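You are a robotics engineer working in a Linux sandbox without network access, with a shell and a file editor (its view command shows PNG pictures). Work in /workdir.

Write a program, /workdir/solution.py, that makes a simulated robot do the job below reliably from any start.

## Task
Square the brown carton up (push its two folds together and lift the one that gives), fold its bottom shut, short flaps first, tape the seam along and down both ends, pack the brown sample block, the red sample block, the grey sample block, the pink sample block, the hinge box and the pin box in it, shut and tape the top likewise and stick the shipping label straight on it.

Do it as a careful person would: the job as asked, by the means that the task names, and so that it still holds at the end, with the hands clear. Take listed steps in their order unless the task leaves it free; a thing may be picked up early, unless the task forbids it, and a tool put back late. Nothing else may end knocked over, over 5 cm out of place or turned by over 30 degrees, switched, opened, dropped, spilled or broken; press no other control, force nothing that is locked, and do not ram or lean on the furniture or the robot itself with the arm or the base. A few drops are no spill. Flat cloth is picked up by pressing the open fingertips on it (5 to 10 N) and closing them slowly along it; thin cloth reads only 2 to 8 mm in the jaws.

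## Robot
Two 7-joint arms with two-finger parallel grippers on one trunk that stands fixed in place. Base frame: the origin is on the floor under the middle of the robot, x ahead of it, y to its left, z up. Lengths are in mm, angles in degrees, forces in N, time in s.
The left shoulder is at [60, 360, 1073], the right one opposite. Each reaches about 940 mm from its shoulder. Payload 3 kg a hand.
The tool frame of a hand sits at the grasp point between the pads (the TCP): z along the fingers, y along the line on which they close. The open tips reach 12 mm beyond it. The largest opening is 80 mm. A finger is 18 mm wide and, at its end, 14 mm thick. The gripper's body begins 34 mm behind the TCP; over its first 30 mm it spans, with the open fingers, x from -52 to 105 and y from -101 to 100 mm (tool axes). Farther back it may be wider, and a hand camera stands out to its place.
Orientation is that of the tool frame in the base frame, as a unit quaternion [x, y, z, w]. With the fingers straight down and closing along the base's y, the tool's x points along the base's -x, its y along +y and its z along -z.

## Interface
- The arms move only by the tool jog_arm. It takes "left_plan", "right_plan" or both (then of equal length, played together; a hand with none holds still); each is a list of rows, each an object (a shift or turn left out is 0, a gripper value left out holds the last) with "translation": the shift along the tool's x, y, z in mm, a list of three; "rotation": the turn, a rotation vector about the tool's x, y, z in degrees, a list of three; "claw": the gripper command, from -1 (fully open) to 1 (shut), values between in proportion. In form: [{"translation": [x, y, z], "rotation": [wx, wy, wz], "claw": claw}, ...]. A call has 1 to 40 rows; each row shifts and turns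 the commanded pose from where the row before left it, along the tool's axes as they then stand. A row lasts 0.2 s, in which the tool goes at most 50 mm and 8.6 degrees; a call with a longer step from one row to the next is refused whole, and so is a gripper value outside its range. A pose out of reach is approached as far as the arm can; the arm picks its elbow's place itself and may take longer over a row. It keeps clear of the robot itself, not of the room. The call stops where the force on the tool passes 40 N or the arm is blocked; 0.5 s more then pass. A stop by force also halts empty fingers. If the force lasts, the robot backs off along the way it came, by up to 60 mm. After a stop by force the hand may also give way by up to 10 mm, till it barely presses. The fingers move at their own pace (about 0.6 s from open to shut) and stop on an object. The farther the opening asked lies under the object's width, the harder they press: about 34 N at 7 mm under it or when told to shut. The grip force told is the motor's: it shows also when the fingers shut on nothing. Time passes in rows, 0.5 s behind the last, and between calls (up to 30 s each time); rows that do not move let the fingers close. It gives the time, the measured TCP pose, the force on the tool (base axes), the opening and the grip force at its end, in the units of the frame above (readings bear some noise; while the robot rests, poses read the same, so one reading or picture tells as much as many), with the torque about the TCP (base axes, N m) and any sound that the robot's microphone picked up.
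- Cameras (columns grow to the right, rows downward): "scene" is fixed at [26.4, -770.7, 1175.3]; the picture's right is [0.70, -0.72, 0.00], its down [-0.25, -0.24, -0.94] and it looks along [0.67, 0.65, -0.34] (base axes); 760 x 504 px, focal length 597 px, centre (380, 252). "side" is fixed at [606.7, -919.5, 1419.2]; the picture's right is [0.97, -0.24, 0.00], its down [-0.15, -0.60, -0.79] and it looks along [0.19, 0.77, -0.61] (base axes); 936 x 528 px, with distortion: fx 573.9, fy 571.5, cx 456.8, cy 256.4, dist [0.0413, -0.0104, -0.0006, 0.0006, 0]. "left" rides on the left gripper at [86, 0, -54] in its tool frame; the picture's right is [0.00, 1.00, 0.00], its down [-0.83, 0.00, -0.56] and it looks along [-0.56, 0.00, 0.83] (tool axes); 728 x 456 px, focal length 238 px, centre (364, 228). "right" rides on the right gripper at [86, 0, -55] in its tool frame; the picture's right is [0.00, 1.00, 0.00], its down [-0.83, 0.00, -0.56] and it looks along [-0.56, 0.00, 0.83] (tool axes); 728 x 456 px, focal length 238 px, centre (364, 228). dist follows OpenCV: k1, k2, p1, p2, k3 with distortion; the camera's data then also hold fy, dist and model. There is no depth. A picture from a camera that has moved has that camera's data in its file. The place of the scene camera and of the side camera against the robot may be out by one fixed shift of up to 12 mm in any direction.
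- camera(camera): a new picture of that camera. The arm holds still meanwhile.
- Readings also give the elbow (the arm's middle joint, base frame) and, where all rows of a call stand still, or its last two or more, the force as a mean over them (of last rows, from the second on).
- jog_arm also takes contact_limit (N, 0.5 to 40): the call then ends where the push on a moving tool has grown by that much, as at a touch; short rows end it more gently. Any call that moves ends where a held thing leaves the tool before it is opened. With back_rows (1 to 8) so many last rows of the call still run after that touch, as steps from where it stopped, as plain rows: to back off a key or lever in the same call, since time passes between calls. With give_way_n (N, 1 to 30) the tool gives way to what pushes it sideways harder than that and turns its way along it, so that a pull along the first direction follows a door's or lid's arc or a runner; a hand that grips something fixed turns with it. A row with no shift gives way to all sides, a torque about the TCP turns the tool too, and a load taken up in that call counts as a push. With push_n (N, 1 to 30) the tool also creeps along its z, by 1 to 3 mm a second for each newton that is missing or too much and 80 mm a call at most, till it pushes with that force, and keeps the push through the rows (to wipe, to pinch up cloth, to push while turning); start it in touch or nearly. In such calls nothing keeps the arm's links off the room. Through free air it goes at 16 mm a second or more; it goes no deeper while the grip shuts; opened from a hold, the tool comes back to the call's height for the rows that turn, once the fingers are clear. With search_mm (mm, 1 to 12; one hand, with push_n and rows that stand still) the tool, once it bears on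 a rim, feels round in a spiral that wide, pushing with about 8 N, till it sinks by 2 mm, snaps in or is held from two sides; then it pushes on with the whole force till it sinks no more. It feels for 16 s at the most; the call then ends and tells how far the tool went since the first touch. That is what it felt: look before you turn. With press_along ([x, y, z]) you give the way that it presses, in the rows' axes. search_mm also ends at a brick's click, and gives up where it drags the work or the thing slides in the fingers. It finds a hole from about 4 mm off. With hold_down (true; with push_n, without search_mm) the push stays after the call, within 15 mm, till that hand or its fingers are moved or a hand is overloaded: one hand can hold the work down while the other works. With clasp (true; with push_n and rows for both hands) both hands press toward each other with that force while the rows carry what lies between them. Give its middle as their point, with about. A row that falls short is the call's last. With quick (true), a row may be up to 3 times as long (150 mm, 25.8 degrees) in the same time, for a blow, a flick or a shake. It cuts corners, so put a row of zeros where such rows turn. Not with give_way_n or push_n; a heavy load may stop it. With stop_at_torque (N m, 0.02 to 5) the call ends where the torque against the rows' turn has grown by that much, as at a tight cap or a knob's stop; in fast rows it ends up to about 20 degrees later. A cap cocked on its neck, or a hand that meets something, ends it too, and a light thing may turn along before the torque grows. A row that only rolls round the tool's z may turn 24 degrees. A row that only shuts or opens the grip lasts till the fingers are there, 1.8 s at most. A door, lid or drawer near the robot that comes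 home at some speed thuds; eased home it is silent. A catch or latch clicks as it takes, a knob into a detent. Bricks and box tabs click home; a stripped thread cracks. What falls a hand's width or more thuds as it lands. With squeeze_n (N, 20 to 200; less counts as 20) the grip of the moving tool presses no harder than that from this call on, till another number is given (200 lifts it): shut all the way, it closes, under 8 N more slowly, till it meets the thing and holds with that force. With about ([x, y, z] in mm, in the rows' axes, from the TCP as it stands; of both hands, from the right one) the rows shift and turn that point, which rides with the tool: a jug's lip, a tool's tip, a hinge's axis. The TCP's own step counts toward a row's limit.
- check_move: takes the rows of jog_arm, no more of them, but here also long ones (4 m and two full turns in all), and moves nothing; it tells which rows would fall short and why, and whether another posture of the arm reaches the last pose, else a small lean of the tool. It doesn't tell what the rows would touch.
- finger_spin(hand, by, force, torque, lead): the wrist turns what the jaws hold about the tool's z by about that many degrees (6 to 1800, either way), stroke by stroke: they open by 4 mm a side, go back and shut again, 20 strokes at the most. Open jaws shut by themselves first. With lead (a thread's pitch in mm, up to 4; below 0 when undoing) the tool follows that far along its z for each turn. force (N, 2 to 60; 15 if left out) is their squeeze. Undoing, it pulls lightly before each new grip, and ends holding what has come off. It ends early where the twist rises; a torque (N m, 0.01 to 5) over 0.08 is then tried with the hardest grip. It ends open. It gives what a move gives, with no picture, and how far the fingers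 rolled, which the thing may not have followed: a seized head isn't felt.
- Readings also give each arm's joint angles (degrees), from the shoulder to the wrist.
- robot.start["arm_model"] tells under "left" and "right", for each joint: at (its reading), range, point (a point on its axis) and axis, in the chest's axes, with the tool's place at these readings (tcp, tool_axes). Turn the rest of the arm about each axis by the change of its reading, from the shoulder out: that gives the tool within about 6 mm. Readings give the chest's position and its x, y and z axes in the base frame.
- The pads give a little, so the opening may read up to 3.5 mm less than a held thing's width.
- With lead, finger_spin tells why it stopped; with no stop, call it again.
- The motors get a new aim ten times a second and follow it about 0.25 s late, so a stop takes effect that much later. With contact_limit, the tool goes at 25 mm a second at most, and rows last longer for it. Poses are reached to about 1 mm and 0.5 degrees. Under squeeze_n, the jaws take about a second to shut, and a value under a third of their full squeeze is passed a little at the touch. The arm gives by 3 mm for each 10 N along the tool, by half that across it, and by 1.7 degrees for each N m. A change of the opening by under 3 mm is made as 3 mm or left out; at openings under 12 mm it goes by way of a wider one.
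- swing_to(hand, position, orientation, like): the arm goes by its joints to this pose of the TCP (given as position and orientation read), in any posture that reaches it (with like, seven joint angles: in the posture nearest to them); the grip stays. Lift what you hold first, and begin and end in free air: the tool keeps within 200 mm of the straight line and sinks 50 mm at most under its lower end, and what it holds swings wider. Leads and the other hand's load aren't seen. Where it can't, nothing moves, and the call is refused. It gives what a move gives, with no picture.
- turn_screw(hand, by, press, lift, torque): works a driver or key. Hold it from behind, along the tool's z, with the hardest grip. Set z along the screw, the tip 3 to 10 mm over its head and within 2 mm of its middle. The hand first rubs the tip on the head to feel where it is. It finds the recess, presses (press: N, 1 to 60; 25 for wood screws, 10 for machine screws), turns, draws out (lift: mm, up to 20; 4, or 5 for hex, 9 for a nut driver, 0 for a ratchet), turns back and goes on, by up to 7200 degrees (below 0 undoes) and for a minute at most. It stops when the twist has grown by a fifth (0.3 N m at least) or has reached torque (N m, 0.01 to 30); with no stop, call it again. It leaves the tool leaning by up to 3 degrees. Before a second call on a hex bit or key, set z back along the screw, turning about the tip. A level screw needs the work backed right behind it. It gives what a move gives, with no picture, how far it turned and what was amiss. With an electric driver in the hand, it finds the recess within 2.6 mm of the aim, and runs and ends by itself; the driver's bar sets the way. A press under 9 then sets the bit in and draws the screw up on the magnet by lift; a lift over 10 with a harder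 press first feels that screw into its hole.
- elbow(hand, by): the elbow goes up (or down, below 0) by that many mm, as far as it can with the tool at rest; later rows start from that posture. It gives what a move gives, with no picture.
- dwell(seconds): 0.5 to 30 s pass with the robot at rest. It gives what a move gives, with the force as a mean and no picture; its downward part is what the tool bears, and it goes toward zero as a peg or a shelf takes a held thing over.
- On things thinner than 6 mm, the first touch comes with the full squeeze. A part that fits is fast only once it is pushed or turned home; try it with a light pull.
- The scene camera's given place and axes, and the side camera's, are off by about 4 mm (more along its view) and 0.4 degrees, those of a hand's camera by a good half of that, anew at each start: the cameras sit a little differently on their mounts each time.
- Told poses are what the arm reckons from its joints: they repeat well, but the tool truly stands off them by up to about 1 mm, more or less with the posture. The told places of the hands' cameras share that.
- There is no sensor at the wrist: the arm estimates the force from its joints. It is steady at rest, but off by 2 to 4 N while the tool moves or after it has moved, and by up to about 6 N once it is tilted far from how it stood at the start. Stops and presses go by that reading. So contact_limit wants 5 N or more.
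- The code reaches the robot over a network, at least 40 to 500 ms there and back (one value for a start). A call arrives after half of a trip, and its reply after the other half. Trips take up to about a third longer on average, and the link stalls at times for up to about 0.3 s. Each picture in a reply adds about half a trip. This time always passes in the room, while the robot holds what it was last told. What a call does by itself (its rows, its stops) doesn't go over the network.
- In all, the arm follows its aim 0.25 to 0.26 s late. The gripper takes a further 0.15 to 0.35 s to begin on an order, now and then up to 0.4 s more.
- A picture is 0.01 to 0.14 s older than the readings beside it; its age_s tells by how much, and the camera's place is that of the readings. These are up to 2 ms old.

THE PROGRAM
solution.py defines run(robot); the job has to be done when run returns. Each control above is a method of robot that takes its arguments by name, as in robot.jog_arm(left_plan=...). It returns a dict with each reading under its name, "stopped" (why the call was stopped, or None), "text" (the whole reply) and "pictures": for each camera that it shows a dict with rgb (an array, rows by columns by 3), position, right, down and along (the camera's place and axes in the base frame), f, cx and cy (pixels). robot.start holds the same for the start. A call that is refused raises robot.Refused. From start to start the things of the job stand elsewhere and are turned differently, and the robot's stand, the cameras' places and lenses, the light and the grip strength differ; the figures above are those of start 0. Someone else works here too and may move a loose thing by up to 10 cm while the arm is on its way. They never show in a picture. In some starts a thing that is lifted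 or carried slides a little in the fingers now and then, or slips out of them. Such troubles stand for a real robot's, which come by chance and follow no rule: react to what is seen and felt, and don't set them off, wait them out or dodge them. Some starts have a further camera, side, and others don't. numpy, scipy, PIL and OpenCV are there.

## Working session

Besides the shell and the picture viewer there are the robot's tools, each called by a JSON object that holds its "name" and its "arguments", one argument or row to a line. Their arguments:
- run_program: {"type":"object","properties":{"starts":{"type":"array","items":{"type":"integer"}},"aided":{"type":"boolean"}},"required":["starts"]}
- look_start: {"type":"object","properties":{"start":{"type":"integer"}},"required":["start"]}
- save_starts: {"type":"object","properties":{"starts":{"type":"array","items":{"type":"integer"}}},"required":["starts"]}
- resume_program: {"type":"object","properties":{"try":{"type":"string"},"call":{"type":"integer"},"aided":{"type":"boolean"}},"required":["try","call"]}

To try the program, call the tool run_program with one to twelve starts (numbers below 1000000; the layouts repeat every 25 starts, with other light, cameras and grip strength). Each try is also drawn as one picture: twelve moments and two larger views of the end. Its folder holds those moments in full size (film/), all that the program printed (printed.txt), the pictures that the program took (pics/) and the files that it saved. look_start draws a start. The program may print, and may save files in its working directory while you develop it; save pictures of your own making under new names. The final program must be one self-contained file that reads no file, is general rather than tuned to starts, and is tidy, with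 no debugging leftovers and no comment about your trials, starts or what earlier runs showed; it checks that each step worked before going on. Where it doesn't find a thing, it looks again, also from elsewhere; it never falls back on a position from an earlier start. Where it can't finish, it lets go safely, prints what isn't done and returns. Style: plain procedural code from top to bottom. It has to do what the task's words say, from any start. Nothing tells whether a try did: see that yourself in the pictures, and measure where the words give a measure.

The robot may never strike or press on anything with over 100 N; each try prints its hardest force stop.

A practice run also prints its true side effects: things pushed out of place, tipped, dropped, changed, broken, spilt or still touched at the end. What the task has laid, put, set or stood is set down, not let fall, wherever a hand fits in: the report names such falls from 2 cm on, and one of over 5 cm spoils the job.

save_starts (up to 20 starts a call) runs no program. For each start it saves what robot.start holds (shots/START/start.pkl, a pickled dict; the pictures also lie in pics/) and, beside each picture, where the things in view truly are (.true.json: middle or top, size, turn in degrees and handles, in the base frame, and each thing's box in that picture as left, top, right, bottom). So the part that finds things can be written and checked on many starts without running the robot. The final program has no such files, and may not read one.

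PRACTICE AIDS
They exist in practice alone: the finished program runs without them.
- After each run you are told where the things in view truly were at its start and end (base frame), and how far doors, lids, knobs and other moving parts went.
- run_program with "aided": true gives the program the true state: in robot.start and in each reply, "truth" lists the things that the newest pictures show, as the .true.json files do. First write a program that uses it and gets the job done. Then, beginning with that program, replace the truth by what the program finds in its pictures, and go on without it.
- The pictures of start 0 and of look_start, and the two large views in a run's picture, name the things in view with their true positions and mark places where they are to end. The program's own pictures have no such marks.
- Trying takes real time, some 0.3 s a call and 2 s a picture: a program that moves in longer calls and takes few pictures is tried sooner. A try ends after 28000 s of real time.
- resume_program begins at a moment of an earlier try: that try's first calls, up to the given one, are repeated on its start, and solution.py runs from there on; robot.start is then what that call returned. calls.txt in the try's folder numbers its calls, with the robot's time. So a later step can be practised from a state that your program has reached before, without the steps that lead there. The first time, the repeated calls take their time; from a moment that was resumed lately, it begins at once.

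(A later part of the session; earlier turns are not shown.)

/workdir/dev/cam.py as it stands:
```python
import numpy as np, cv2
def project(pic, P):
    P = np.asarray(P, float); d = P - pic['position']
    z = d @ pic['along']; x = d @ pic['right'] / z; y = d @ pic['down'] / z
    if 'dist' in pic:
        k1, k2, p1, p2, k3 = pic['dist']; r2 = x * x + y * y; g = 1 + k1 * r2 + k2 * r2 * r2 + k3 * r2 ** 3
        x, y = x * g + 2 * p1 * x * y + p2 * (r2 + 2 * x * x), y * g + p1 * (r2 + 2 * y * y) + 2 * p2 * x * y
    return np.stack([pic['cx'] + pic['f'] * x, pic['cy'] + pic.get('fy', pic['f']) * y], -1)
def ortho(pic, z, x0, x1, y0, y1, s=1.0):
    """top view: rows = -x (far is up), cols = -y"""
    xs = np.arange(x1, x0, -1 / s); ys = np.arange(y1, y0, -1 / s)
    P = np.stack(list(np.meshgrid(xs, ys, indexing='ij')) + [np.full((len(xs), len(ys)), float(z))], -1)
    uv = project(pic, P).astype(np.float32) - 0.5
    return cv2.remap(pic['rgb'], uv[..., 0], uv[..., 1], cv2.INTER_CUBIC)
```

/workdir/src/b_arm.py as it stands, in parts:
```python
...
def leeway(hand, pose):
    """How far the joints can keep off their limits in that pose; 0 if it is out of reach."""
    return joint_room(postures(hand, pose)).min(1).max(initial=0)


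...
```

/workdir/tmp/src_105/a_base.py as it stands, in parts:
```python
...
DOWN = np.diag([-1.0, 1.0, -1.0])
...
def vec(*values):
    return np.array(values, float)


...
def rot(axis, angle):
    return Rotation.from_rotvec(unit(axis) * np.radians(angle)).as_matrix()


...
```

```bash
cd /workdir && cat src/a_base.py src/b_arm.py
```

```text
"""Erects a flat carton, tapes its bottom, packs it, tapes its top and labels it.

Lengths are in mm, angles in degrees. A pose is a pair (position, rotation matrix) in the base frame.
"""
import re

import cv2
import numpy as np
from scipy.spatial.transform import Rotation

X, Y, Z = np.eye(3)
DOWN = np.diag([-1.0, 1.0, -1.0])
HANDS = ("left", "right")
SIDE = {"left": 1, "right": -1}

TABLE = 740.0
TABLE_FRONT = 535.0

state = {}


class Trouble(Exception):
    """A step that could not be done."""


# ---------------------------------------------------------------- geometry

def vec(*values):
    return np.array(values, float)


def unit(v):
    return np.asarray(v, float) / np.linalg.norm(v)


def sin(angle):
    return np.sin(np.radians(angle))


def cos(angle):
    return np.cos(np.radians(angle))


def wrap(angle, period=360):
    return (angle + period / 2) % period - period / 2


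def rot(axis, angle):
    return Rotation.from_rotvec(unit(axis) * np.radians(angle)).as_matrix()


def tool(z, x):
    """The rotation of a hand whose fingers point along z and whose camera stands out toward x."""
    z = unit(z)
    x = unit(x - z * np.dot(x, z))
    return np.column_stack([x, np.cross(z, x), z])


def cuboid(low, high):
    return np.array([[x, y, z] for x in (low[0], high[0]) for y in (low[1], high[1]) for z in (low[2], high[2])], float)


def lattice(low, high, step=13):
    grid = np.meshgrid(*(np.linspace(a, b, int(np.ceil(abs(b - a) / step)) + 1) for a, b in zip(low, high)))
    return np.stack(grid, -1).reshape(-1, 3)


def disc(centre, radius):
    angles = np.arange(0, 360, 12)
    return np.asarray(centre, float) + radius * np.column_stack([cos(angles), sin(angles), 0 * angles])


def placed(parts, x, y, yaw, z=TABLE):
    turn = rot(Z, yaw)
    return [part @ turn.T + vec(x, y, z) for part in parts]


# ---------------------------------------------------------------- the arms

LINKS = ((0, 333, 0), (0, 0, -90), (0, 316, 90), (82.5, 0, 90), (-82.5, 384, -90), (0, 0, 90), (88, 0, 90))
LOWEST = vec(-164, -99, -164, -174, -164, 1, -164)
HIGHEST = vec(164, 99, 164, -6, 164, 213, 164)
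REST = {"left": (vec(560, 150, 1100), DOWN), "right": (vec(540, -600, 1100), DOWN)}


def shoulder(hand):
    return vec(60, 360 * SIDE[hand], 1073)


def link_angles(hand, readings):
    s = -SIDE[hand]
    return vec(s, 1, s, -1, s, -1, s) * readings + vec(0, 0, 0, 0, 0, 180, 45 * s)


def tool_pose(hand, angles):
    position, turn = shoulder(hand) - 333 * Z, np.eye(3)
    for (offset, length, twist), angle in zip(LINKS, angles):
        position = position + offset * turn[:, 0]
        turn = turn @ rot(X, twist) @ rot(Z, angle)
        position = position + length * turn[:, 2]
    return position + 207 * turn[:, 2], turn @ rot(Z, 180 + 45 * SIDE[hand])


def postures(hand, pose):
    """All sets of link angles that reach the pose, for every second degree of the last joint."""
    def back(turn, angles):
        return turn @ Rotation.from_rotvec(-np.nan_to_num(angles)[:, None] * Z).as_matrix()

    position, turn = pose[:2]
    quarter = rot(X, 90)
    q7 = np.radians(np.arange(-164, 165, 2))
    link6 = back(turn @ rot(Z, -180 - 45 * SIDE[hand]), q7) @ quarter.T
    span = shoulder(hand) - (position - 207 * turn[:, 2] - 88 * link6[:, :, 0])
    span6 = np.einsum("nji,nj->ni", link6, span)
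    upper, lower = np.hypot(316, 82.5), np.hypot(384, 82.5)
    found = []
    with np.errstate(invalid="ignore"):
        q4 = np.arccos((upper ** 2 + lower ** 2 - (span ** 2).sum(1)) / (2 * upper * lower))
        q4 += np.arctan2(316, 82.5) + np.arctan2(384, 82.5) - 2 * np.pi
        across = 82.5 - 82.5 * np.cos(q4) - 316 * np.sin(q4)
        bend = np.arccos((82.5 * np.sin(q4) - 316 * np.cos(q4) - 384) / np.hypot(span6[:, 0], span6[:, 1]))
        for wrist in (1, -1):
            q6 = (np.arctan2(span6[:, 0], span6[:, 1]) + wrist * bend) % (2 * np.pi)
            link5 = back(link6, q6) @ quarter.T
            span5 = np.einsum("nji,nj->ni", link5, span)
            q5 = np.arctan2(-span5[:, 1] / across, span5[:, 0] / across)
            link3 = back(back(link5, q5) @ quarter, q4) @ quarter.T
            for k in (1, -1):
                q1 = np.arctan2(k * link3[:, 1, 2], k * link3[:, 0, 2])
                q2 = k * np.arccos(np.clip(link3[:, 2, 2], -1, 1))
                q3 = np.arctan2(k * link3[:, 2, 1], -k * link3[:, 2, 0])
                found.append(np.degrees(np.column_stack([q1, q2, q3, q4, q5, q6, q7])))
        found = np.vstack(found)
        return found[((found > LOWEST) & (found < HIGHEST)).all(1)]


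def joint_room(angles):
    return np.minimum(angles - LOWEST, HIGHEST - angles)


def leeway(hand, pose):
    """How far the joints can keep off their limits in that pose; 0 if it is out of reach."""
    return joint_room(postures(hand, pose)).min(1).max(initial=0)


def reachable(hand, pose):
    """Whether the arm gets there elbow up, with room left in all its joints."""
    found = postures(hand, pose)
    return bool(((joint_room(found).min(1) > 14) & (np.abs(found[:, 2]) < 50) & (np.abs(found[:, 4]) < 90)).any())


def note(reply):
    state["now"].update(reply)
    state["heard"] += " ".join(re.findall(r"heard: (.*)", reply["text"])) + " "
    return reply


def measured(hand):
    now = state["now"]
    return np.array(now[hand + "_position"], float), Rotation.from_quat(now[hand + "_orientation"]).as_matrix()


def opening(hand):
    return state["now"][hand + "_opening"]


def aim(hand):
    """The pose that the hand was last told to take."""
    return state[hand, "aim"]


def shifted(pose, shift, *width):
    return (pose[0] + shift, pose[1], *width)


def rows_to(start, goal, steps):
    spin = Rotation.from_matrix(start[1].T @ goal[1]).as_rotvec() / steps
    rows = []
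    for k in range(steps):
        turn = start[1] @ Rotation.from_rotvec(spin * k).as_matrix()
        rows.append({"translation": (turn.T @ (goal[0] - start[0]) / steps).tolist(), "rotation": np.degrees(spin).tolist()})
        if len(goal) > 2:
            rows[-1]["claw"] = float(np.clip(1 - goal[2] / 40, -1, 1))
    return rows


def move(left=None, right=None, speed=200, turn=40, until_lost=False, **options):
    """Leads the hands in step through waypoints (position, rotation[, opening]).

    Gives True if a touch under contact_limit ended the move or, with until_lost, the loss of what it held. Other stops are a Trouble.
    A stop also takes the press off a hand that holds something down, so that hand is then told its pose again.
    """
    paths = {hand: path if isinstance(path, list) else [path] for hand, path in zip(HANDS, (left, right)) if path}
    count = max(len(path) for path in paths.values())
    paths = {hand: path + path[-1:] * (count - len(path)) for hand, path in paths.items()}
    first = 0
    for _ in range(8):
        rows, waypoint_of_row = {hand: [] for hand in paths}, []
        for i in range(first, count):
            legs = {hand: (path[i - 1] if i > first else aim(hand), path[i]) for hand, path in paths.items()}
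            seconds = max(max(np.linalg.norm(b[0] - a[0]) / speed, np.degrees(Rotation.from_matrix(a[1].T @ b[1]).magnitude()) / turn)
                          for a, b in legs.values())
            steps = max(1, int(np.ceil(seconds / 0.2 - 1e-6)))
            waypoint_of_row += [i] * steps
            for hand, (a, b) in legs.items():
                rows[hand] += rows_to(a, b, steps)
        for done in range(0, len(waypoint_of_row), 40):
            reply = note(state["robot"].jog_arm(**{hand + "_plan": rows[hand][done:done + 40] for hand in rows}, **options))
            stop = reply["stopped"] or "".join(re.findall(r".*out of reach.*", reply["text"]))
            if stop:
                break
        else:
            state.update({(hand, "aim"): path[-1][:2] for hand, path in paths.items()})
            return False
        eased = {hand: aim(hand) for hand in HANDS if hand not in paths and np.linalg.norm(aim(hand)[0] - measured(hand)[0]) > 2}
        state.update({(hand, "aim"): measured(hand) for hand in (HANDS if reply["stopped"] else paths)})
        touched = "as much as was asked" in stop or ("contact_limit" in options and "passed its limit" in stop and "back" not in stop)
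        lost = until_lost and all(opening(hand) < 10 for hand in paths)
        if not touched and not lost and "held thing left" not in stop:
            raise Trouble(stop)
        if eased:
            move(**eased, speed=30)
        if touched or lost:
            return True
        first = waypoint_of_row[min(done + int(re.search(r"row (\d+)", stop).group(1)), len(waypoint_of_row)) - 1]
    raise Trouble("the move was stopped again and again")


def move_both(steps, **options):
    """Like move, for a list of steps that each hold a waypoint for either hand."""
    return move(*([step[hand] for step in steps] for hand in HANDS), **options)


def settle(*hands):
    """Takes the pose of a hand that rests in free air for the one that it was told, which clears errors that add up."""
    note(state["robot"].dwell(seconds=0.5))
    state.update({(hand, "aim"): measured(hand) for hand in hands})


def grip(hand, width, **options):
    move(**{hand: shifted(aim(hand), 0, width)}, **options)


def hand_points(position, turn, width):
    """Points all over a hand in that pose."""
    boxes = [((-32, -101, -104), (32, 101, -34)), ((-52, -22, -94), (-32, 22, -34)), ((67, -18, -73), (105, 18, -35)),
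             ((-46, -46, -260), (46, 46, -104))]
    for s in (1, -1):
        boxes += [((-9, s * width / 2, -12), (9, s * (width / 2 + 14), 12)), ((-10, s * (width / 2 + 3), -34), (10, s * (width / 2 + 26), -12))]
    return np.vstack([lattice(*box) for box in boxes]) @ turn.T + position


def depth_in_carton(pose):
    """How far a hand in that pose would have to be raised to keep well clear of the opened carton."""
    if not state["shape"]:
        return 0
    values = state["carton"]
    corners, points = (points @ rot(Z, values[2]) for points in (np.vstack(carton_shape(values, *state["shape"][1:])), hand_points(*pose, 80)))
    low, high = corners.min(0) - 20, corners.max(0) + 20
    return (high[2] - points[((points > low) & (points < high)).all(1), 2]).max(initial=0)


def glide(hand, goal, like=None):
    """Waypoints to goal along which all joints turn evenly, to the posture nearest to the present one or to like.

    Where that way would sag or graze the carton, it is raised.
    """
    start = link_angles(hand, state["now"][hand + "_joint angles"])
    found = postures(hand, goal)
    if not len(found):
        raise Trouble(f"the {hand} arm can't reach {np.round(goal[0])}")
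    wanted = start if like is None else like
    cost = ((found - wanted) ** 2).sum(1) + 6 * (np.maximum(0, 30 - joint_room(found)) ** 2).sum(1)
    if like is None:
        cost += 3 * (found[:, [2, 4]] ** 2).sum(1) + 1e6 * (joint_room(found).min(1) < 12)
    change = found[cost.argmin()] - start
    steps = int(max(np.abs(change).max() / 7, np.linalg.norm(goal[0] - aim(hand)[0]) / 36)) + 1
    floor = min(goal[0][2], aim(hand)[0][2])
    way = [tool_pose(hand, start + change * k / steps) for k in range(1, steps)]
    way = [(np.maximum(position, (-np.inf, -np.inf, floor)), turn) for position, turn in way]
    depths, ks = vec(*map(depth_in_carton, way)), np.arange(1, steps)
    lifts = [min((depths - 15 * np.abs(ks - k)).max(), 35 * k, 35 * (steps - k)) for k in ks]
    return [shifted(pose, lift * Z, *goal[2:]) for pose, lift in zip(way, lifts)] + [goal]


def travel(left=None, right=None, like=(None, None), **options):
    """Takes the hands through free air."""
    move(*(goal and glide(hand, goal, posture) for hand, goal, posture in zip(HANDS, (left, right), like)), speed=240, turn=42, **options)


def raised(hand, pose, z):
    """The pose at height z, drawn toward the shoulder if the arm doesn't reach that far up there."""
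    inward = unit(vec(*(shoulder(hand) - pose[0])[:2], 0))
    poses = [(vec(*pose[0][:2], z) + pull * inward, *pose[1:]) for pull in range(0, 121, 10)]
    return next((above for above in poses if leeway(hand, shifted(above, -4 * inward)) > 10), poses[0])


def rise(hand, z, **options):
    start = aim(hand)
    if start[0][2] < z:
        move(**{hand: [raised(hand, start, height) for height in (min(start[0][2] + 110, z), z)]}, **options)


def facing(hand, eye, target):
    """A pose that puts a hand's camera at eye, or as near to it as the arm can, looking at target."""
    for shift in sorted(lattice((-60, -60, 0), (60, 60, 90), 30), key=np.linalg.norm):
        along = unit(target - eye - shift)
        right = unit(np.cross(Z, along))
        turn = np.column_stack([right, np.cross(along, right), along]) @ np.array([unit(MOUNT[key]) for key in AXES])
        pose = eye + shift - turn @ MOUNT["position"], turn
        if leeway(hand, pose) > 20:
            return pose
    raise Trouble(f"the {hand} hand's camera can't be brought to {np.round(eye)}")


def arm_shape(hand):
    """The fingers, the gripper, the wrist and the forearm, generously."""
    position, turn = measured(hand)
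    half = opening(hand) / 2
    parts = [cuboid((-13, s * (half - 4), -36), (13, s * (half + 22), 16)) for s in (1, -1)]
    parts += [cuboid((-36, -105, -108), (36, 105, -30)), cuboid((-56, -26, -100), (109, 26, -30)), cuboid((-60, -60, -290), (60, 60, -100))]
    ball = cuboid((-80, -80, -80), (80, 80, 80))
    return [part @ turn.T + position for part in parts] + [np.vstack([ball + position - 230 * turn[:, 2], ball + state["now"][hand + "_elbow"]])]


def look(hand):
    """A picture from a hand's camera, with the other arm masked out."""
    pic = prepare(note(state["robot"].camera(camera=hand))["pictures"][hand], hand, opening(hand))
    ahead = [part for part in arm_shape(HANDS[hand == "left"]) if ((part - pic["position"]) @ pic["along"]).min() > 10]
    pic["free"] *= silhouette(pic, ahead) == 0
    return pic
```

```bash
cd /workdir && cat src/i_tape.py src/m_run.py; cat dev/x3.py; cat dev/g1.py
```

```text
# ---------------------------------------------------------------- taping

END, TOP = 136.5, 13.0
GUN_LENGTH = 175.0


def gun_pose(y, z, lean):
    """The right hand when the gun's roller is at y, z of the rim's frame and its handle trails by lean."""
    u, v = -sin(lean) * Y - cos(lean) * Z, sin(lean) * Z - cos(lean) * Y
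    return at_rim(vec(-2, y, z) - state["gun length"] * u + 27 * v, np.column_stack([u, v, np.cross(u, v)]) @ DOWN)


def steady_pose(above, aside=0, back=0):
    """The left hand's shut fingers on the far flap, beside the gun's way."""
    return at_rim(vec(65 + aside, 60 + back, 18 + above), rot(Z, -70) @ rot(X, -42) @ rot(Z, -115) @ DOWN, 0)


def roll(*steps, speed=30):
    """Leads the roller through steps (y, z, lean) and gives what was heard meanwhile."""
    state["heard"], state["roller"] = "", steps[-1]
    move(right=[gun_pose(*step) for step in steps], speed=speed, turn=18)
    if not 17 < opening("right") < 25:
        raise Trouble("the gun has slipped in the fingers")
    return state["heard"]


def feel_gun_length():
    """Feels with the roller for the carton's top, which tells how far it stands out of the hand. Tells whether that is as it should be."""
    state["roller"] = (-95, TOP, -2)
    touch = shifted(gun_pose(*state["roller"]), -45 * state["rim"][1][:, 0])
    carry_gun((vec(*aim("right")[0][:2], touch[0][2] + 60), touch[1]), shifted(touch, 60 * Z), shifted(touch, 30 * Z))
    if not gun_sits_well() or not move(right=shifted(touch, -12 * Z), contact_limit=6, speed=15):
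        return False
    state["gun length"] += aim("right")[0][2] - touch[0][2]
    move(right=shifted(aim("right"), 20 * Z), speed=30)
    return abs(state["gun length"] - GUN_LENGTH) < 15


def bring_gun():
    """Fetches the gun; if it shifts in the fingers on the way, lays it down and takes it anew."""
    for _ in range(5):
        state["gun length"] = GUN_LENGTH
        take_gun()
        slide_gun(on_nose(0))
        carry_gun(*map(on_nose, range(10, 91, 10)))
        if gun_sits_well() and feel_gun_length():
            return
        lift_gun_off()
        put_gun(GUN_PARK)
    raise Trouble("the gun keeps shifting in the fingers")


def take_bearings():
    """Lets the right hand rest in free air, and notes the force that it then feels and its opening."""
    settle("right")
    state["free"] = vec(*state["now"]["right_ft_force"]), opening("right")


def presses_hard(inward, pry):
    """Whether the gun is pushed back hard, or pries the jaws open by more than pry."""
    force, width = state["free"]
    return (force - state["now"]["right_ft_force"]) @ state["rim"][1] @ vec(0, *inward) > 7 or opening("right") > width + pry


def press_on(stretches, inward, most, pry=0.4, **options):
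    """Rolls the tape on, stretch by stretch. Where none is heard to unroll, it goes over that stretch again, further inward.

    Gives how much further that was in the end.
    """
    depth = 0
    for stretch in stretches:
        while "rip" not in roll(*(step + depth * vec(*inward, 0) for step in stretch), **options):
            if depth >= most or presses_hard(inward, pry):
                break
            depth += 2
    return depth


def press_on_top(*ys):
    press_on([[(y, TOP - 1.5, -2) for y in ends] for ends in zip(ys, ys[1:])], (0, -1), 4)


def steady_carton():
    """Takes the left hand from the seam, which the tape now holds, to the far flap, and presses that."""
    move(left=[hold_pose(90, 30), shifted(hold_pose(90, 50), state["rim"][1] @ (90 * X), 0), steady_pose(30, 30)], speed=80)
    move(left=steady_pose(8), speed=80)
    settle("left")
    move(left=steady_pose(-10), speed=30)


def roll_tape():
    """Rolls the tape up one end wall, along the seam and down the other end wall, and cuts it there.

    The roller goes round the corners in the air, because it would jam on them.
    A weak grip gives way under a steady push with a long lever. So the roller is pressed in anew for each stretch of
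    the first wall, and the gun points nearly straight at the second.
    """
    roll((-150, 35, -25), (-155, 0, -38), (-147, -55, -38), speed=70)
    take_bearings()
    press_on([[(-7 - END, z, -38), (4.5 - END, z + 8, -38), (4.5 - END, z + 13, -38)] for z in (-55, -35, -15)], (1, 0), 8, 1.1)
    roll((-END, 8, -36), (-131, 18, -22), (-118, 20, -2))
    take_bearings()
    press_on_top(-118, *range(-110, 0, 20))
    steady_carton()
    press_on_top(*range(-10, 100, 20), 121)
    roll((125, TOP + 3, 5), (135, TOP + 3, 35), (END + 7, 6, 56), (END + 7, -12, 72))
    take_bearings()
    wall = END - press_on([[(END + 1, -12, 72), (END, -14, 72)]], (-1, 0), 10, 1.1)
    wall -= press_on([[(wall - 1, -20, 72), (wall - 1.5, -38, 72)]], (-1, 0), 8, 1.3, speed=12)
    roll((wall + 1, -43, 52))
    for deeper in range(1, 14, 2):
        if "snap" in roll((wall - deeper + 2, -43, 46), (wall - deeper, -43, 38), speed=20) or presses_hard((-1, 0), 2):
            break


def lift_gun_off():
    """Takes the gun off the carton, wherever its roller is on it."""
    if state["roller"] is not None:
        (y, z, lean), state["roller"] = state["roller"], None
        if abs(y) > 125:
            y = 172 * np.sign(y)
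            move(right=gun_pose(y, z + 2, lean), speed=50)
        move(right=[gun_pose(y, 60, np.clip(lean, -30, 20)), gun_pose(np.clip(y, -110, -60), 90, 0)], speed=90, turn=18)


def draw_back():
    """Takes the left hand and the gun off the carton."""
    if opening("left") > 10:
        move(left=[hold_pose(90, 30), shifted(hold_pose(90, 100), state["rim"][1] @ (70 * Y))], speed=80)
    else:
        move(left=steady_pose(30, 30), speed=80)
    move(left=steady_pose(170, 190, 200), speed=120)
    lift_gun_off()


def shows_tape(pic, y, z):
    """Whether the spot y, z of the rim's frame looks more orange than the card beside it."""
    origin, axes = state["rim"]
    spots = project(pic, origin + vec(*((x, y, z) for x in (0, -55, 55))) @ axes.T).astype(np.float32)
    middle, *beside = cv2.remap(cv2.blur(pic["red"] - pic["blue"], (5, 5)), spots[None, :, 0], spots[None, :, 1], cv2.INTER_LINEAR)[0]
    return middle > np.mean(beside) + 0.13


def tape_is_whole(depths):
    """Whether tape shows all along the seam, and on both end walls at these depths under the rim."""
    origin, axes = state["rim"]
    travel(right=facing("right", origin + axes @ vec(-150, -270, 130), origin - 30 * Z))
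    spots = [(y, 0) for y in range(10, 120, 20)] + [(123.5, -depth) for depth in depths]
    pics = {hand: look(hand) for hand in HANDS}
    return all(shows_tape(pics[hand], SIDE[hand] * y, z) for hand in HANDS for y, z in spots)


def lay_tape(lower):
    if not carton_is_at(TAPING_PLACE):
        carry_between_hands(TAPING_PLACE, lower)
        find_carton((*TAPING_PLACE, 90), *state["shape"])
    hold_flaps_shut(lower)
    state["roller"] = None
    try:
        bring_gun()
        roll_tape()
    finally:
        draw_back()
    if "snap" not in state["heard"]:
        raise Trouble("the tape was not cut")
    state["taped", lower], state["passes", lower] = True, state.get(("passes", lower), 0) + 1
    put_gun(GUN_PARK if lower == OPEN else state["gun's place"])


def tape_seam(lower):
    """Tapes the seam that is on top, puts the gun away and checks the tape. After two passes, shorter ends will do."""
    if not state.get(("taped", lower)):
        lay_tape(lower)
    (park_gun if lower == OPEN else put_gun_back)()
    set_rim(find_carton(state["carton"], SHUT, lower), lower)
    if not tape_is_whole((12, 28, 46) if state["passes", lower] < 3 else (12, 28)):
        state["taped", lower] = False
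        raise Trouble("the tape has a gap")


# ---------------------------------------------------------------- the job

def back_off():
    """Puts the gun down, lifts the hands clear and puts back an item that is held."""
    if state["right", "load"] is not None:
        try:
            put_gun(GUN_PARK)
        except Trouble as trouble:
            print(f"putting the gun down: {trouble}")
            let_gun_go(None)
    for hand in (*HANDS, "left"):
        position, turn = aim(hand)
        within_reach = [z for z in range(900, 1081, 20) if leeway(hand, (vec(*position[:2], z), turn)) > 25]
        try:
            if state[hand, "load"] is None and 1 < opening(hand) < 35:
                grip(hand, max(30, opening(hand) + 10))
            rise(hand, max(within_reach, default=0), speed=100)
        except Trouble as trouble:
            print(f"backing off: {trouble}")
    settle(*HANDS)
    if state["left", "load"] is not None:
        travel(left=shifted(state["left", "load"], 230 * Z))
        set_item_down(state["left", "load"], OVER_FLAPS)


def persist(step, *args):
    """Does a step. If it goes wrong, backs off, looks for the carton again and tries anew."""
    for attempt in range(4):
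        try:
            if attempt and state["shape"]:
                find_carton(state["carton"], *state["shape"])
            return step(*args)
        except Trouble as trouble:
            print(f"{step.__name__}: {trouble}")
            back_off()
    raise Trouble("it went wrong four times")


STEPS = (("find the things", survey),
         ("clear the carton's place", clear_carton_area),
         ("lay the tape gun aside", park_gun),
         ("open the carton", open_carton),
         ("stand it on end", stand_carton),
         ("square it up", square_carton),
         ("fold the bottom's short flaps", fold_short_flaps, OPEN),
         ("fold the bottom's long flaps", fold_long_flaps, OPEN),
         ("tape the bottom", tape_seam, OPEN),
         ("turn the carton over", turn_carton_over),
         ("pack it", pack_items),
         ("carry it to the taping place", carry_by_flaps, TAPING_PLACE, SHUT),
         ("fold the top's short flaps", fold_short_flaps, SHUT),
         ("fold the top's long flaps", fold_long_flaps, SHUT),
         ("tape the top", tape_seam, SHUT),
         ("carry it to the labelling place", carry_to_labelling_place),
         ("take the label", take_label),
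         ("lay it on the carton", lay_label),
         ("press it down", press_label),
         ("put the tape gun back", put_gun_back))


def run(robot):
    state.clear()
    state.update(robot=robot, now=dict(robot.start), heard="", shape=None)
    for hand in HANDS:
        state[hand, "aim"], state[hand, "load"] = measured(hand), None
    for k, (_, *step) in enumerate(STEPS):
        try:
            persist(*step)
        except (Trouble, robot.Refused) as trouble:
            print(f"Stopped, because {trouble}. Not done: {', '.join(what for what, *_ in STEPS[k:])}.")
            return
    print("The carton is packed, taped and labelled.")

LOG = []
def logged(name):
    f = globals()[name]
    def w(*a, **k):
        LOG.append(name[:6]); return f(*a, **k)
    globals()[name] = w
for n in ('search_gun', 'lay_handle_down', 'draw_gun_near', 'turn_gun_over', 'tip_gun_over'): logged(n)
_see_handle = see_handle
def see_handle(pics):
    v, q = _see_handle(pics); g = tr('red tape gun')
    dump('handle', dict(pics=[slim(p) for p in pics], truth=g, state=keep()))
    LOG.append(f"{None if v is None else np.round(v).astype(int).tolist()}q{q:.1f}e{np.linalg.norm(v[:3] - g['handles'][0]) if v is not None and g else -1:.0f}")
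    return v, q
def run(robot):
    def steps():
        for h in HANDS: state[h, 'load'] = None
        state['shape'] = None
        survey(); travel(left=REST['left'])
        rng = np.random.default_rng(int(state['gun'][0] * 100))
        for k in range(5):
            take_gun(); slide_gun(on_nose(0))
            t = rng.choice([55, 70, 90, 90]); up = rng.uniform(0, 120) * (t == 90)
            carry_gun(*map(on_nose, range(10, t + 1, 5)), shifted(on_nose(t), up * Z))
            grip('right', 27); state['robot'].dwell(seconds=1.5); let_gun_go(None)
            c = D['calls']; LOG.clear()
            try: persist(put_gun_back); r = 'ok'
            except Trouble as e: r = 'FAIL'
            g = tr('red tape gun'); print(k, t, round(up), r, c, D['calls'] - c, ' '.join(LOG), g.get('handles') if r != 'ok' else '')
            if r != 'ok': break
    guarded(robot, steps)
import sys,json,pickle; sys.path.insert(0,'/workdir'); sys.path.insert(0,'/workdir/dev')
import numpy as np, cv2
exec(open('/workdir/solution.py').read().split('# ======== debug layer')[0])
import cam
np.set_printoptions(precision=1,suppress=True,linewidth=200)
def load(path,op=50):
    run=path.split('/pics/')[0]; j=json.load(open(path+'.json')); j['rgb']=cv2.imread(path+'.png')[...,::-1].copy()
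    return prepare(j,path.split('_')[-1],op)
```

```bash
cd /workdir && cat src/c_see.py src/d_survey.py
```

```text
# ---------------------------------------------------------------- seeing

AXES = ("right", "down", "along")
MOUNT = {"position": vec(85.6, 0, -54), "right": Y, "down": vec(-0.827, 0, -0.562), "along": vec(-0.562, 0, 0.827)}


def project(pic, points):
    rays = np.asarray(points, float) - pic["position"]
    depth = np.maximum(rays @ pic["along"], 5.0)
    column = pic["cx"] + pic["f"] * (rays @ pic["right"]) / depth
    row = pic["cy"] + pic["f"] * (rays @ pic["down"]) / depth
    return np.stack([column, row], -1) - 0.5


def silhouette(pic, parts, window=None, zoom=1.0):
    """The picture of some convex parts, as a mask over a window (left, top, width, height)."""
    left, top, width, height = window or (0, 0) + pic["rgb"].shape[1::-1]
    mask = np.zeros((round(height * zoom), round(width * zoom)), np.uint8)
    for part in parts:
        corners = (np.clip(project(pic, part), -2000, 3000) - (left, top) + 0.5) * zoom - 0.5
        cv2.fillConvexPoly(mask, cv2.convexHull(np.round(corners * 16).astype(np.int32)), 255, cv2.LINE_8, 4)
    return mask


def from_above(pic, image, z, area, step):
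    """The image laid onto the level plane z; rows run along x and columns along y."""
    xs, ys = np.meshgrid(np.arange(area[0], area[1], step), np.arange(area[2], area[3], step), indexing="ij")
    pixels = project(pic, np.stack([xs, ys, np.full(xs.shape, z)], -1)).astype(np.float32)
    return cv2.remap(image, pixels[..., 0], pixels[..., 1], cv2.INTER_LINEAR)


def prepare(pic, hand, opening):
    """Adds to a hand's picture which pixels are free of the hand, and its colours against the table's."""
    pic = dict(pic, **{key: np.array(pic[key], float) for key in MOUNT})
    turn = np.column_stack([pic[key] for key in AXES]) @ np.array([MOUNT[key] for key in AXES])
    pic["position"] += turn @ state.get((hand, "mount error"), np.zeros(3))
    parts = [cuboid((-32, -101, -45), (32, 101, -32))]
    for s in (1, -1):
        parts.append(cuboid((-11, s * (opening / 2 - 3), -14), (11, s * (opening / 2 + 17), 14)))
        parts.append(cuboid((-12, s * (opening / 2 - 3), -36), (12, s * (opening / 2 + 30), -10)))
    pic["free"] = (silhouette(dict(pic, **MOUNT), parts) == 0).astype(np.float32)
    logs = np.log(cv2.GaussianBlur(pic["rgb"].astype(np.float32), (0, 0), 0.6) + 4)
    if (hand, "grey") not in state:
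        area = (TABLE_FRONT + 10, 880, -800, 300)
        samples = from_above(pic, logs, TABLE, area, 4)[from_above(pic, pic["free"], TABLE, area, 4) > 0.99]
        state[hand, "grey"] = np.median(samples[np.ptp(samples, axis=1) < 0.35], axis=0)
    logs = logs - state[hand, "grey"]
    unclipped = ramp(pic["rgb"].min(-1).astype(np.float32), 250, 200)
    pic["red"], pic["blue"] = ((logs[..., k] - logs[..., 1]) * unclipped for k in (0, 2))
    pic["light"] = logs.mean(-1)
    return pic


def mount_error(pics):
    """How far a camera sits off its mount, from where the black pads of the open fingers show in its pictures."""
    def pads(shift):
        return [cuboid((-8.2, s * 39.9, -3.7), (8.2, s * 49.0, 11.1)) - shift for s in (1, -1)]

    light = np.max([pic["light"] for pic in pics], axis=0)
    pic = dict(pics[0], free=np.ones_like(light), **MOUNT)
    black = np.percentile(light[silhouette(pic, pads(0)) > 0], 40)
    shift, quality = fit(pads, (0, 0, 0), (5, 5, 5), [(pic, ramp(light, black + 0.5, black + 0.2))], (8, 4, 2))
    return shift if quality > 0.6 else np.zeros(3)


def ramp(values, zero, one):
    return np.clip((values - zero) / (one - zero), 0, 1).astype(np.float32)


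def colour_mask(pic, colour):
    """How much each pixel looks like that colour, from 0 to 1."""
    red, blue, light = pic["red"], pic["blue"], pic["light"]
    glaring = ramp(pic["rgb"][..., 0].astype(np.float32), 200, 225)
    if colour == "brown":
        tinted = ramp(red - blue, 0.2, 0.42) * ramp(blue, -0.08, -0.18) * ramp(red, -0.05, 0.05)
        return np.maximum(tinted, glaring * ramp(blue, -0.04, -0.09)) * ramp(red + blue, 0.45, 0.25)
    if colour == "red":
        return ramp(red, 0.25, 0.5) * ramp(red + blue, 0.2, 0.4)
    if colour == "pink":
        tinted = ramp(red + blue, 0.03, 0.12) * ramp(red, 0.03, 0.1) * ramp(blue, -0.25, -0.15)
        return np.maximum(tinted, glaring * ramp(blue, -0.08, -0.04)) * ramp(red, 0.55, 0.4)
    if colour == "blue":
        return ramp(blue - red, 0.25, 0.5) * ramp(blue, 0.0, 0.15)
    if colour == "green":
        return ramp(-red - blue, 0.2, 0.45)
    small = cv2.resize(light, None, fx=0.25, fy=0.25, interpolation=cv2.INTER_AREA)
    around = cv2.medianBlur(np.uint8(np.clip(128 + 50 * small, 0, 255)), 55)
    lighter = light - cv2.resize((around.astype(np.float32) - 128) / 50, light.shape[::-1])
    clipped = ramp(pic["rgb"].min(-1).astype(np.float32), 215, 240)
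    return ramp(np.hypot(red, blue), 0.2, 0.1) * np.maximum(ramp(lighter, 0.5, 0.8), clipped)


def fit(shape, guess, spread, views, blurs=(8, 4, 2, 1)):
    """Bends the parameters of shape till its silhouette covers the masks of views, [(picture, mask), ...].

    Gives the parameters, and the share of the outline that the masks bear out.
    """
    guess, spread = np.array(guess, float), np.array(spread, float)
    values = guess.copy()
    for blur in blurs:
        zoom, frames = min(1.0, 2.0 / blur), []
        for pic, mask in views:
            corners = project(pic, np.vstack(shape(values)))
            low = np.clip(corners.min(0) - 5 * blur - 10, 0, np.subtract(mask.shape[::-1], 32)).astype(int)
            size = (np.clip(corners.max(0) + 5 * blur + 10, low + 32, mask.shape[::-1]).astype(int) - low) // 16 * 16
            crop = np.s_[low[1]:low[1] + size[1], low[0]:low[0] + size[0]]
            seen, free = (cv2.resize(image[crop], None, fx=zoom, fy=zoom, interpolation=cv2.INTER_AREA)
                          for image in (mask, pic["free"]))
            frames.append((pic, (*low, *size), seen, free))

        def misses(trial):
            parts, out = shape(trial), []
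            for pic, window, seen, free in frames:
                drawn = cv2.resize(silhouette(pic, parts, window, 3 * zoom), seen.shape[::-1], interpolation=cv2.INTER_AREA)
                out.append(cv2.GaussianBlur((drawn / np.float32(255) - seen) * free, (0, 0), blur * zoom).ravel())
            return np.concatenate(out)

        size = 0.05 * blur
        for _ in range(8):
            slopes = np.array([misses(values + d) - misses(values - d) for d in np.diag(spread * size)]) / (2 * size)
            weight = 0.5 * np.eye(len(values))
            change = np.linalg.solve(slopes @ slopes.T + weight, weight @ ((guess - values) / spread) - slopes @ misses(values))
            values += change * spread
            if np.abs(change).max() < 0.01 * blur:
                break
    good = total = 0
    for pic, mask in views:
        drawn = cv2.blur(silhouette(pic, shape(values)), (7, 7))
        for band, wanted in (((drawn > 190) & (drawn < 255), mask > 0.5), ((drawn > 0) & (drawn < 65), mask < 0.5)):
            good += (band * wanted * pic["free"]).sum()
            total += (band * pic["free"]).sum()
    return values, 2 * good / max(total, 60) - 1


def search(layers, area, step, yaws):
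    """Where a pattern of rectangles fits best: (score, x, y, yaw).

    layers pairs each picture from above with its rectangles (weight, x0, x1, y0, y1).
    """
    reach = max(np.hypot(np.abs(box[1:3]).max(), np.abs(box[3:]).max()) for _, boxes in layers for box in boxes)
    half = int(reach / step) + 1
    xs, ys = np.mgrid[-half:half + 1, -half:half + 1] * step
    best = (-9.0, 0, 0, 0)
    for yaw in yaws:
        u, v = xs * cos(yaw) + ys * sin(yaw), ys * cos(yaw) - xs * sin(yaw)
        score = 0
        for image, boxes in layers:
            kernel = np.zeros(u.shape, np.float32)
            for weight, x0, x1, y0, y1 in boxes:
                inside = ramp(np.minimum(u - x0, x1 - u), -step / 2, step / 2) * ramp(np.minimum(v - y0, y1 - v), -step / 2, step / 2)
                kernel += weight * inside / inside.sum()
            score = score + cv2.filter2D(image, -1, kernel, borderType=cv2.BORDER_CONSTANT)
        i, j = np.unravel_index(score.argmax(), score.shape)
        best = max(best, (float(score[i, j]), area[0] + i * step, area[2] + j * step, yaw))
    return best


# ---------------------------------------------------------------- the things of the job

BLOCK, SMALL_BOX = (70, 48, 22), (72, 45, 32)
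ITEMS = {"brown sample block": ("brown", BLOCK), "red sample block": ("red", BLOCK),
         "grey sample block": ("grey", BLOCK), "pink sample block": ("pink", BLOCK),
         "hinge box": ("blue", SMALL_BOX), "pin box": ("green", SMALL_BOX)}
ON_PLATE, ON_BACK, ON_ROLL = range(3)


def flat_shape(values):
    """The flat carton by the middle of its outline; its folds run along its x."""
    return placed([cuboid((-50.5, -204.5, 9), (50.5, 204.5, 11)), cuboid((-135.5, -201, 9), (135.5, 201, 11))], *values)


def see_flat_carton(pic):
    mask = colour_mask(pic, "brown")
    area = (470, 1000, -800, 150)
    top = from_above(pic, (2 * mask - 1) * pic["free"], TABLE + 12, area, 6)
    _, *guess = search([(top, [(2, -136, 136, -205, 205), (-1, -156, 156, -225, 225)])], area, 6, range(-45, 46, 5))
    return fit(flat_shape, guess, (10, 10, 3), [(pic, mask)], (4, 2, 1))


def stances(name):
    """An item's size along its x, y and z when it lies flat, stands on its side and stands on its end."""
    length, width, height = ITEMS[name][1]
    return (length, width, height), (length, height, width), (width, height, length)


def item_bounds(size):
    return (-size[0] / 2, -size[1] / 2, 0), (size[0] / 2, size[1] / 2, size[2])


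def item_shape(size, values):
    return placed([cuboid(*item_bounds(size))], *values)


def see_grey_block(pic, size, area, step, yaws):
    """Finds the grey block by the edges of its top, which is only a little lighter than the table."""
    a, b = size[0] / 2 - 1, size[1] / 2 - 1
    images = pic["light"], cv2.erode(pic["free"], np.ones((7, 7))), ramp(np.hypot(pic["red"], pic["blue"]), 0.08, 0.16)
    light, free, tinted = (from_above(pic, image, TABLE + size[2], area, step) for image in images)
    edges = np.tanh((light - cv2.GaussianBlur(light, (0, 0), 4 / step)) / 0.08) * free
    outline = [(weight * (a + k) * (b + k) / (4 * (a + b)), -a - k, a + k, -b - k, b + k) for weight, k in ((2, 0), (-1, -4), (-1, 4))]
    score, *values = search([(edges, outline), (tinted, [(-2, 3 - a, a - 3, 3 - b, b - 3)])], area, step, yaws)
    return vec(*values), float(ramp(np.array(score), 0.6, 1.3))


def see_item_near(pic, name, size, guess, blurs=(4, 2, 1)):
    """Fits an item of that size, with its white sticker, that is about at guess."""
    colour, (x, y, yaw) = ITEMS[name][0], guess
    if colour == "grey":
        return see_grey_block(pic, size, (x - 60, x + 60, y - 60, y + 60), 1, yaw + np.arange(-15, 16, 1.5))
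    near = silhouette(pic, item_shape((size[0] + 6, size[1] - 2, size[2]), guess)) / np.float32(255)
    sticker = near * ramp(np.hypot(pic["red"], pic["blue"]), 0.3, 0.2) * ramp(pic["light"], 0.1, 0.4)
    return fit(lambda values: item_shape(size, values), guess, (8, 8, 12), [(pic, np.maximum(colour_mask(pic, colour), sticker))], blurs)


def see_item(pic, name, size, others):
    """Finds an item of that size on the table, outside the shapes of the others."""
    colour, a, b = ITEMS[name][0], size[0] / 2, size[1] / 2
    area = (TABLE_FRONT - 25, 940, -260, state["table end"] + 20)
    pic = dict(pic, free=pic["free"] * (silhouette(pic, others) == 0))
    if colour == "grey":
        return see_item_near(pic, name, size, see_grey_block(pic, size, area, 2, range(0, 180, 6))[0])
    body = from_above(pic, colour_mask(pic, colour) * pic["free"], TABLE + 0.6 * size[2], area, 3)
    body = cv2.morphologyEx(cv2.medianBlur(body, 5), cv2.MORPH_CLOSE, np.ones((9, 9)))
    score, x, y, yaw = search([(body, [(3, -a, a, -b, b), (-3, -a - 16, a + 16, -b - 16, b + 16)])], area, 3, range(0, 180, 15))
    guesses = [see_item_near(pic, name, size, (x, y, yaw + turn), (8, 4))[0] for turn in (0, 45, 90, 135)]
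    values, quality = max((see_item_near(pic, name, size, guess) for guess in guesses), key=lambda found: found[1])
    return values, quality if score > 0.6 else 0


def gun_shape(values, posture):
    """The red parts of the tape gun, by the middle of its handle; x runs toward the roller.

    After a slip it may lie on its back, with the side plate over most of the roll's hub, or stand on its roll.
    """
    if posture == ON_ROLL:
        return placed([cuboid((-59, -16, -11), (71, 16, 11)) @ rot(Y, 21) + 32 * Z], *values)
    if posture == ON_BACK:
        hub = disc((130, -27, 51), 36)
        return placed([cuboid((-59, -12, 9), (71, 10, 37)), hub[hub[:, 1] < -37]], *values)
    return placed([cuboid((-59, -10, 15), (71, 12, 43)), disc((130, 27, 53), 36)], *values)


def see_gun(pic):
    """Finds the tape gun: x, y, yaw and posture."""
    mask = colour_mask(pic, "red")
    area = (500, 1000, -1000, -380)
    red = from_above(pic, (2 * mask - 1) * pic["free"], TABLE + 45, area, 4)
    tape = from_above(pic, (2 * colour_mask(pic, "brown") - 1) * pic["free"], TABLE + 80, area, 4)
    handle = [(1.5, -62, 62, -11, 11), (-1.5, -80, 62, -35, 35)]
    patterns = {ON_PLATE: [(red, handle + [(1, 104, 156, 1, 53)])],
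                ON_BACK: [(red, handle + [(0.5, 112, 148, -60, -40), (-0.5, 104, 156, -30, 10)])],
                ON_ROLL: [(red, handle), (tape, [(0.9, 90, 160, -18, 18)])]}
    found = [(None, 0)]
    for posture, layers in patterns.items():
        score, *guess = search(layers, area, 4, range(-174, 181, 6))
        if score > 1.5:
            values, quality = fit(lambda values: gun_shape(values, posture), guess, (8, 8, 4), [(pic, mask)], (4, 2, 1))
            found.append((vec(*values, posture), quality))
    return max(found, key=lambda candidate: candidate[1])


def handle_shape(values):
    """The gun's handle alone, by its middle, a heading and how steeply it rises that way."""
    return placed([cuboid((-63, -13, -13), (63, 13, 13)) @ rot(Y, values[4])], *values[[0, 1, 3, 2]])


def see_handle(pics):
    """Finds the gun's handle, however it stands, in pictures from several places."""
    def redness(points):
        return sum(cv2.remap(image, project(pic, points).astype(np.float32), None, cv2.INTER_LINEAR) for pic, image in evidence)

    views = [(pic, colour_mask(pic, "red")) for pic in pics]
    evidence = [(pic, (2 * mask - 1) * pic["free"]) for pic, mask in views]
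    layers = [lattice((520, -900, z), (1000, -340, z), 10) for z in np.arange(TABLE + 20, TABLE + 240, 10)]
    points = np.array(layers)[redness(np.array(layers)) > 1.5][:5000]
    if not len(points):
        return None, 0
    best = (-9,)
    for yaw, pitch in np.mgrid[0:360:15, 0:61:15].reshape(2, -1).T:
        scores = redness(points[:, None] + np.outer(np.linspace(-55, 55, 5), rot(Z, yaw) @ rot(Y, -pitch) @ X)).mean(1)
        best = max(best, (scores.max(), *points[scores.argmax()], yaw, pitch))
    return fit(handle_shape, best[1:], (8, 8, 8, 6, 6), views, (4, 2))


def feeder_shape(values):
    """The feeder under the label at values, and the label's free end."""
    return placed([cuboid((-35, -62, 0), (87, 62, 77)), cuboid((-60, -41, 70), (0, 41, 77))], *values)


def see_label(pic, height=75, area=(700, 1050, -300, 300)):
    """Finds the label at that height over the table: on its feeder, unless told otherwise."""
    def shape(values, margin=0):
        return placed([cuboid((margin - 57, margin - 38, height), (57 - margin, 38 - margin, height))], *values)

    mask = cv2.morphologyEx(colour_mask(pic, "white"), cv2.MORPH_CLOSE, np.ones((5, 5)))
    top = from_above(pic, (2 * mask - 1) * pic["free"], TABLE + height, area, 4)
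    score, *guess = search([(top, [(2, -57, 57, -38, 38), (-2, -72, 72, -53, 53)])], area, 4, range(-84, 91, 6))
    inside = silhouette(pic, shape(guess, 7)) / np.float32(255)
    values, quality = fit(shape, guess, (8, 8, 6), [(pic, np.maximum(mask, inside))], (2, 1))
    return values, quality if score > 1.1 else 0


def see_table_end(pic):
    """The y at which the table ends on the left."""
    area = (TABLE_FRONT + 10, 900, 270, 560)
    top = from_above(pic, np.dstack([pic["light"], 3 * pic["blue"]]), TABLE, area, 2)
    edges = np.median(np.abs(top[:, 2:] - top[:, :-2]).sum(-1), axis=0)
    return area[2] + 2 * int(np.argmax(edges > 0.5 * edges.max()))


def carton_parts(shear, upper, lower):
    """The panels of the carton, stood on end about the middle of its walls, with its length along y.

    upper and lower are the angles of the near, far, left and right flaps: 0 in line with the wall, 90 shut.
    """
    side, normal = vec(sin(shear), -cos(shear), 0), vec(cos(shear), sin(shear), 0)
    walls = ((-85 * side, Y, -X), (85 * side, Y, X), (120 * Y, side, normal), (-120 * Y, side, -normal))
    parts = []
    for i, (middle, along, out) in enumerate(walls):
        wall, flap, hinge = (121, 119, 51) if i < 2 else (86, 80, 47)
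        parts.append(middle + cuboid((-wall, 0, -hinge), (wall, 3.5, hinge)) @ [along, out, Z])
        for end, angle in ((Z, upper[i]), (-Z, lower[i])):
            axes = [along, out * cos(angle) + end * sin(angle), end * cos(angle) - out * sin(angle)]
            parts.append(middle + hinge * end + cuboid((-flap, 0, 0), (flap, 3.5, 85)) @ axes)
    return parts


OPEN, SHUT = (0, 0, 0, 0), (90, 90, 90, 90)


def carton_pose(values, lying, lower):
    """The middle of the carton's walls, and its axes; a lying carton has its upper end toward the robot."""
    x, y, yaw, shear = values[:4]
    if lying:
        return vec(x, y, TABLE + 3.5 + 85 * sin(shear)), rot(Z, yaw) @ rot(Y, -90)
    return vec(x, y, TABLE + (52.5 if lower == SHUT else 137)), rot(Z, yaw)


def carton_shape(values, lower, lying=False):
    middle, turn = carton_pose(values, lying, lower)
    return [part @ turn.T + middle for part in carton_parts(values[3], values[4:], lower)]


def see_carton(pics, guess, upper, lower, lying=False):
    """Fits the opened carton: x, y, yaw, shear and the angles of its upper flaps."""
    def refine(values, blurs):
        return fit(lambda values: carton_shape(values, lower, lying), values, (10, 10, 4, 6, 6, 6, 6, 6), views, blurs)

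    views = [(pic, colour_mask(pic, "brown")) for pic in pics]
    rough, _ = fit(lambda place: carton_shape([*place, guess[3], *upper], lower, lying), guess[:3], (20, 20, 8), views, (32, 16, 8))
    values, quality = refine([*rough, guess[3], *upper], (8, 4, 2, 1))
    if upper[2] > upper[0]:
        for short_flaps in ((0, 90), (90, 0), (0, 0)):
            other, other_quality = refine([*values[:6], *short_flaps], (2,))
            if other_quality > quality + 0.02:
                values, quality = other, other_quality
    return values, quality

# ---------------------------------------------------------------- looking over the table

OVER_FLAPS = 990


def survey():
    """Finds how the cameras sit on their mounts, and where everything lies."""
    pics = {hand: [] for hand in HANDS}
    for left, right in (((646, 130, 1060, 0, 0), (620, -400, 1100, 0, 0)),
                        ((690, 190, 1030, 15, 15), (690, -560, 1050, 15, -15)),
                        ((670, 40, 1030, 8, -15), (690, -340, 1060, 18, 5))):
        travel(*((vec(x, y, z), rot(Z, yaw) @ rot(Y, pitch) @ DOWN, 80) for x, y, z, pitch, yaw in (left, right)))
        for hand in HANDS:
            pics[hand].append(note(state["robot"].camera(camera=hand))["pictures"][hand])
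    for hand in HANDS:
        state[hand, "mount error"] = mount_error([prepare(pic, hand, 80) for pic in pics[hand]])
        pics[hand] = [prepare(pic, hand, 80) for pic in pics[hand]]
    state["label"] = best_of(see_label, pics["left"], "the label")
    state["table end"] = np.median([see_table_end(pic) for pic in pics["left"]])
    state["gun"] = best_of(see_gun, pics["right"], "the tape gun")
    state["carton"] = best_of(see_flat_carton, pics["right"][::-1], "the carton")
    note_items(pics["left"], ITEMS)


def best_of(see, pics, what):
    """What see finds in the picture that shows it best."""
    best, best_quality = None, 0.5
    for pic in pics:
        values, quality = see(pic)
        if quality > best_quality:
            best, best_quality = values, quality
        if best_quality > 0.9:
            break
    if best is None:
        raise Trouble(what + " was not found")
    return best


def note_items(pics, names):
    """Notes where and how these items lie. It draws on further pictures only while one of them is in doubt."""
    carton = carton_shape(state["carton"], *state["shape"][1:]) if state["shape"] else flat_shape(state["carton"])
    qualities, places, sizes = dict.fromkeys(names, 0.5), {}, {}
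    for pic in pics:
        for name in sorted(names, key=lambda name: ITEMS[name][0] == "grey"):
            others = [item_shape(sizes[other], places[other])[0] for other in places if other != name]
            for size in stances(name):
                if qualities[name] < 0.85:
                    place, quality = see_item(pic, name, size, carton + feeder_shape(state["label"]) + others)
                    if quality > qualities[name]:
                        qualities[name], places[name], sizes[name] = quality, place, size
        if min(qualities.values()) >= 0.85:
            break
    for name in names:
        if name not in places:
            raise Trouble(f"the {name} was not found")
    state["items"], state["sizes"] = {name: places[name] for name in names}, sizes


def find_items():
    """Looks over the table again for the items that are still to be packed."""
    def pictures():
        for x, y, pitch, yaw in ((670, 110, 8, 0), (690, 220, 15, 15), (670, 20, 8, -15), (600, 120, 0, 0)):
            rise("left", OVER_FLAPS)
            travel(left=(vec(x, y, 1030), rot(Z, yaw) @ rot(Y, pitch) @ DOWN, 80))
            yield look("left")

    note_items(pictures(), list(state["items"]))


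def find_carton(guess, upper, lower, lying=False):
    """Looks at the opened carton from both sides, and notes where it is and in what shape."""
    guesses = [vec(*guess[:4])]
    for lift, reach in ((0, 0), (70, -60), (30, 60)):
        middle, turn = carton_pose(guess, lying, lower)
        target = middle + (0 if lying else 25) * Z
        height = middle[2] + (300 if lying else 290) + lift
        travel(*(facing(hand, vec(600 + reach, middle[1] + 330 * SIDE[hand], height), target) for hand in HANDS))
        state["views"] = [look(hand) for hand in HANDS]
        for start in guesses:
            values, quality = see_carton(state["views"], start, upper, lower, lying)
            if quality > 0.55:
                state["carton"], state["shape"] = values, (upper, lower, lying)
                return values
        guesses = [vec(*values[:2], guess[2] + yaw, guess[3]) for yaw in (0, 30, -30)]
    raise Trouble("the carton was not found")


def carton_is_at(place, slack=20):
    values = state["carton"]
    return np.linalg.norm(values[:2] - place[:2]) < slack and abs(values[2] - place[2]) < 7
```

```bash
cd /workdir && cat > dev/reach1.py <<'EOF'
exec(open('dev/g1.py').read())
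for z in (1050, 1010):
  for pitch in (0, 15, -15):
    print('z',z,'pitch',pitch)
    for y in (-420,-520,-600,-680):
        print(y, [int(leeway('right',(vec(x,y,z), rot(Y,pitch)@DOWN))) for x in (600,640,680,720,760,800)])
EOF
python dev/reach1.py; ls runs | tail -12
```

```text
z 1050 pitch 0
-420 [55, 63, 71, 77, 70, 59]
-520 [59, 67, 75, 74, 66, 51]
-600 [64, 72, 77, 70, 60, 34]
-680 [72, 78, 71, 62, 42, 0]
z 1050 pitch 15
-420 [67, 76, 75, 66, 47, 0]
-520 [71, 79, 71, 60, 35, 0]
-600 [77, 75, 66, 49, 0, 0]
-680 [75, 68, 54, 0, 0, 0]
z 1050 pitch -15
-420 [45, 52, 60, 67, 76, 71]
-520 [49, 56, 64, 71, 75, 67]
-600 [55, 62, 69, 76, 71, 62]
-680 [63, 69, 76, 71, 64, 53]
z 1010 pitch 0
-420 [53, 60, 68, 76, 68, 59]
-520 [57, 64, 72, 73, 65, 55]
-600 [62, 69, 75, 68, 60, 43]
-680 [69, 76, 69, 61, 49, 0]
z 1010 pitch 15
-420 [64, 73, 73, 65, 53, 0]
-520 [68, 77, 70, 62, 44, 0]
-600 [74, 73, 65, 55, 0, 0]
-680 [74, 67, 58, 34, 0, 0]
z 1010 pitch -15
-420 [44, 50, 58, 65, 73, 68]
-520 [47, 54, 62, 69, 73, 66]
-600 [53, 60, 67, 74, 69, 61]
-680 [61, 67, 74, 69, 62, 53]
105_start212
105_start219
105_start222
105_start223
106_start0
106_start10
106_start11
106_start13
106_start4
106_start6
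106_start7
106_start8
```

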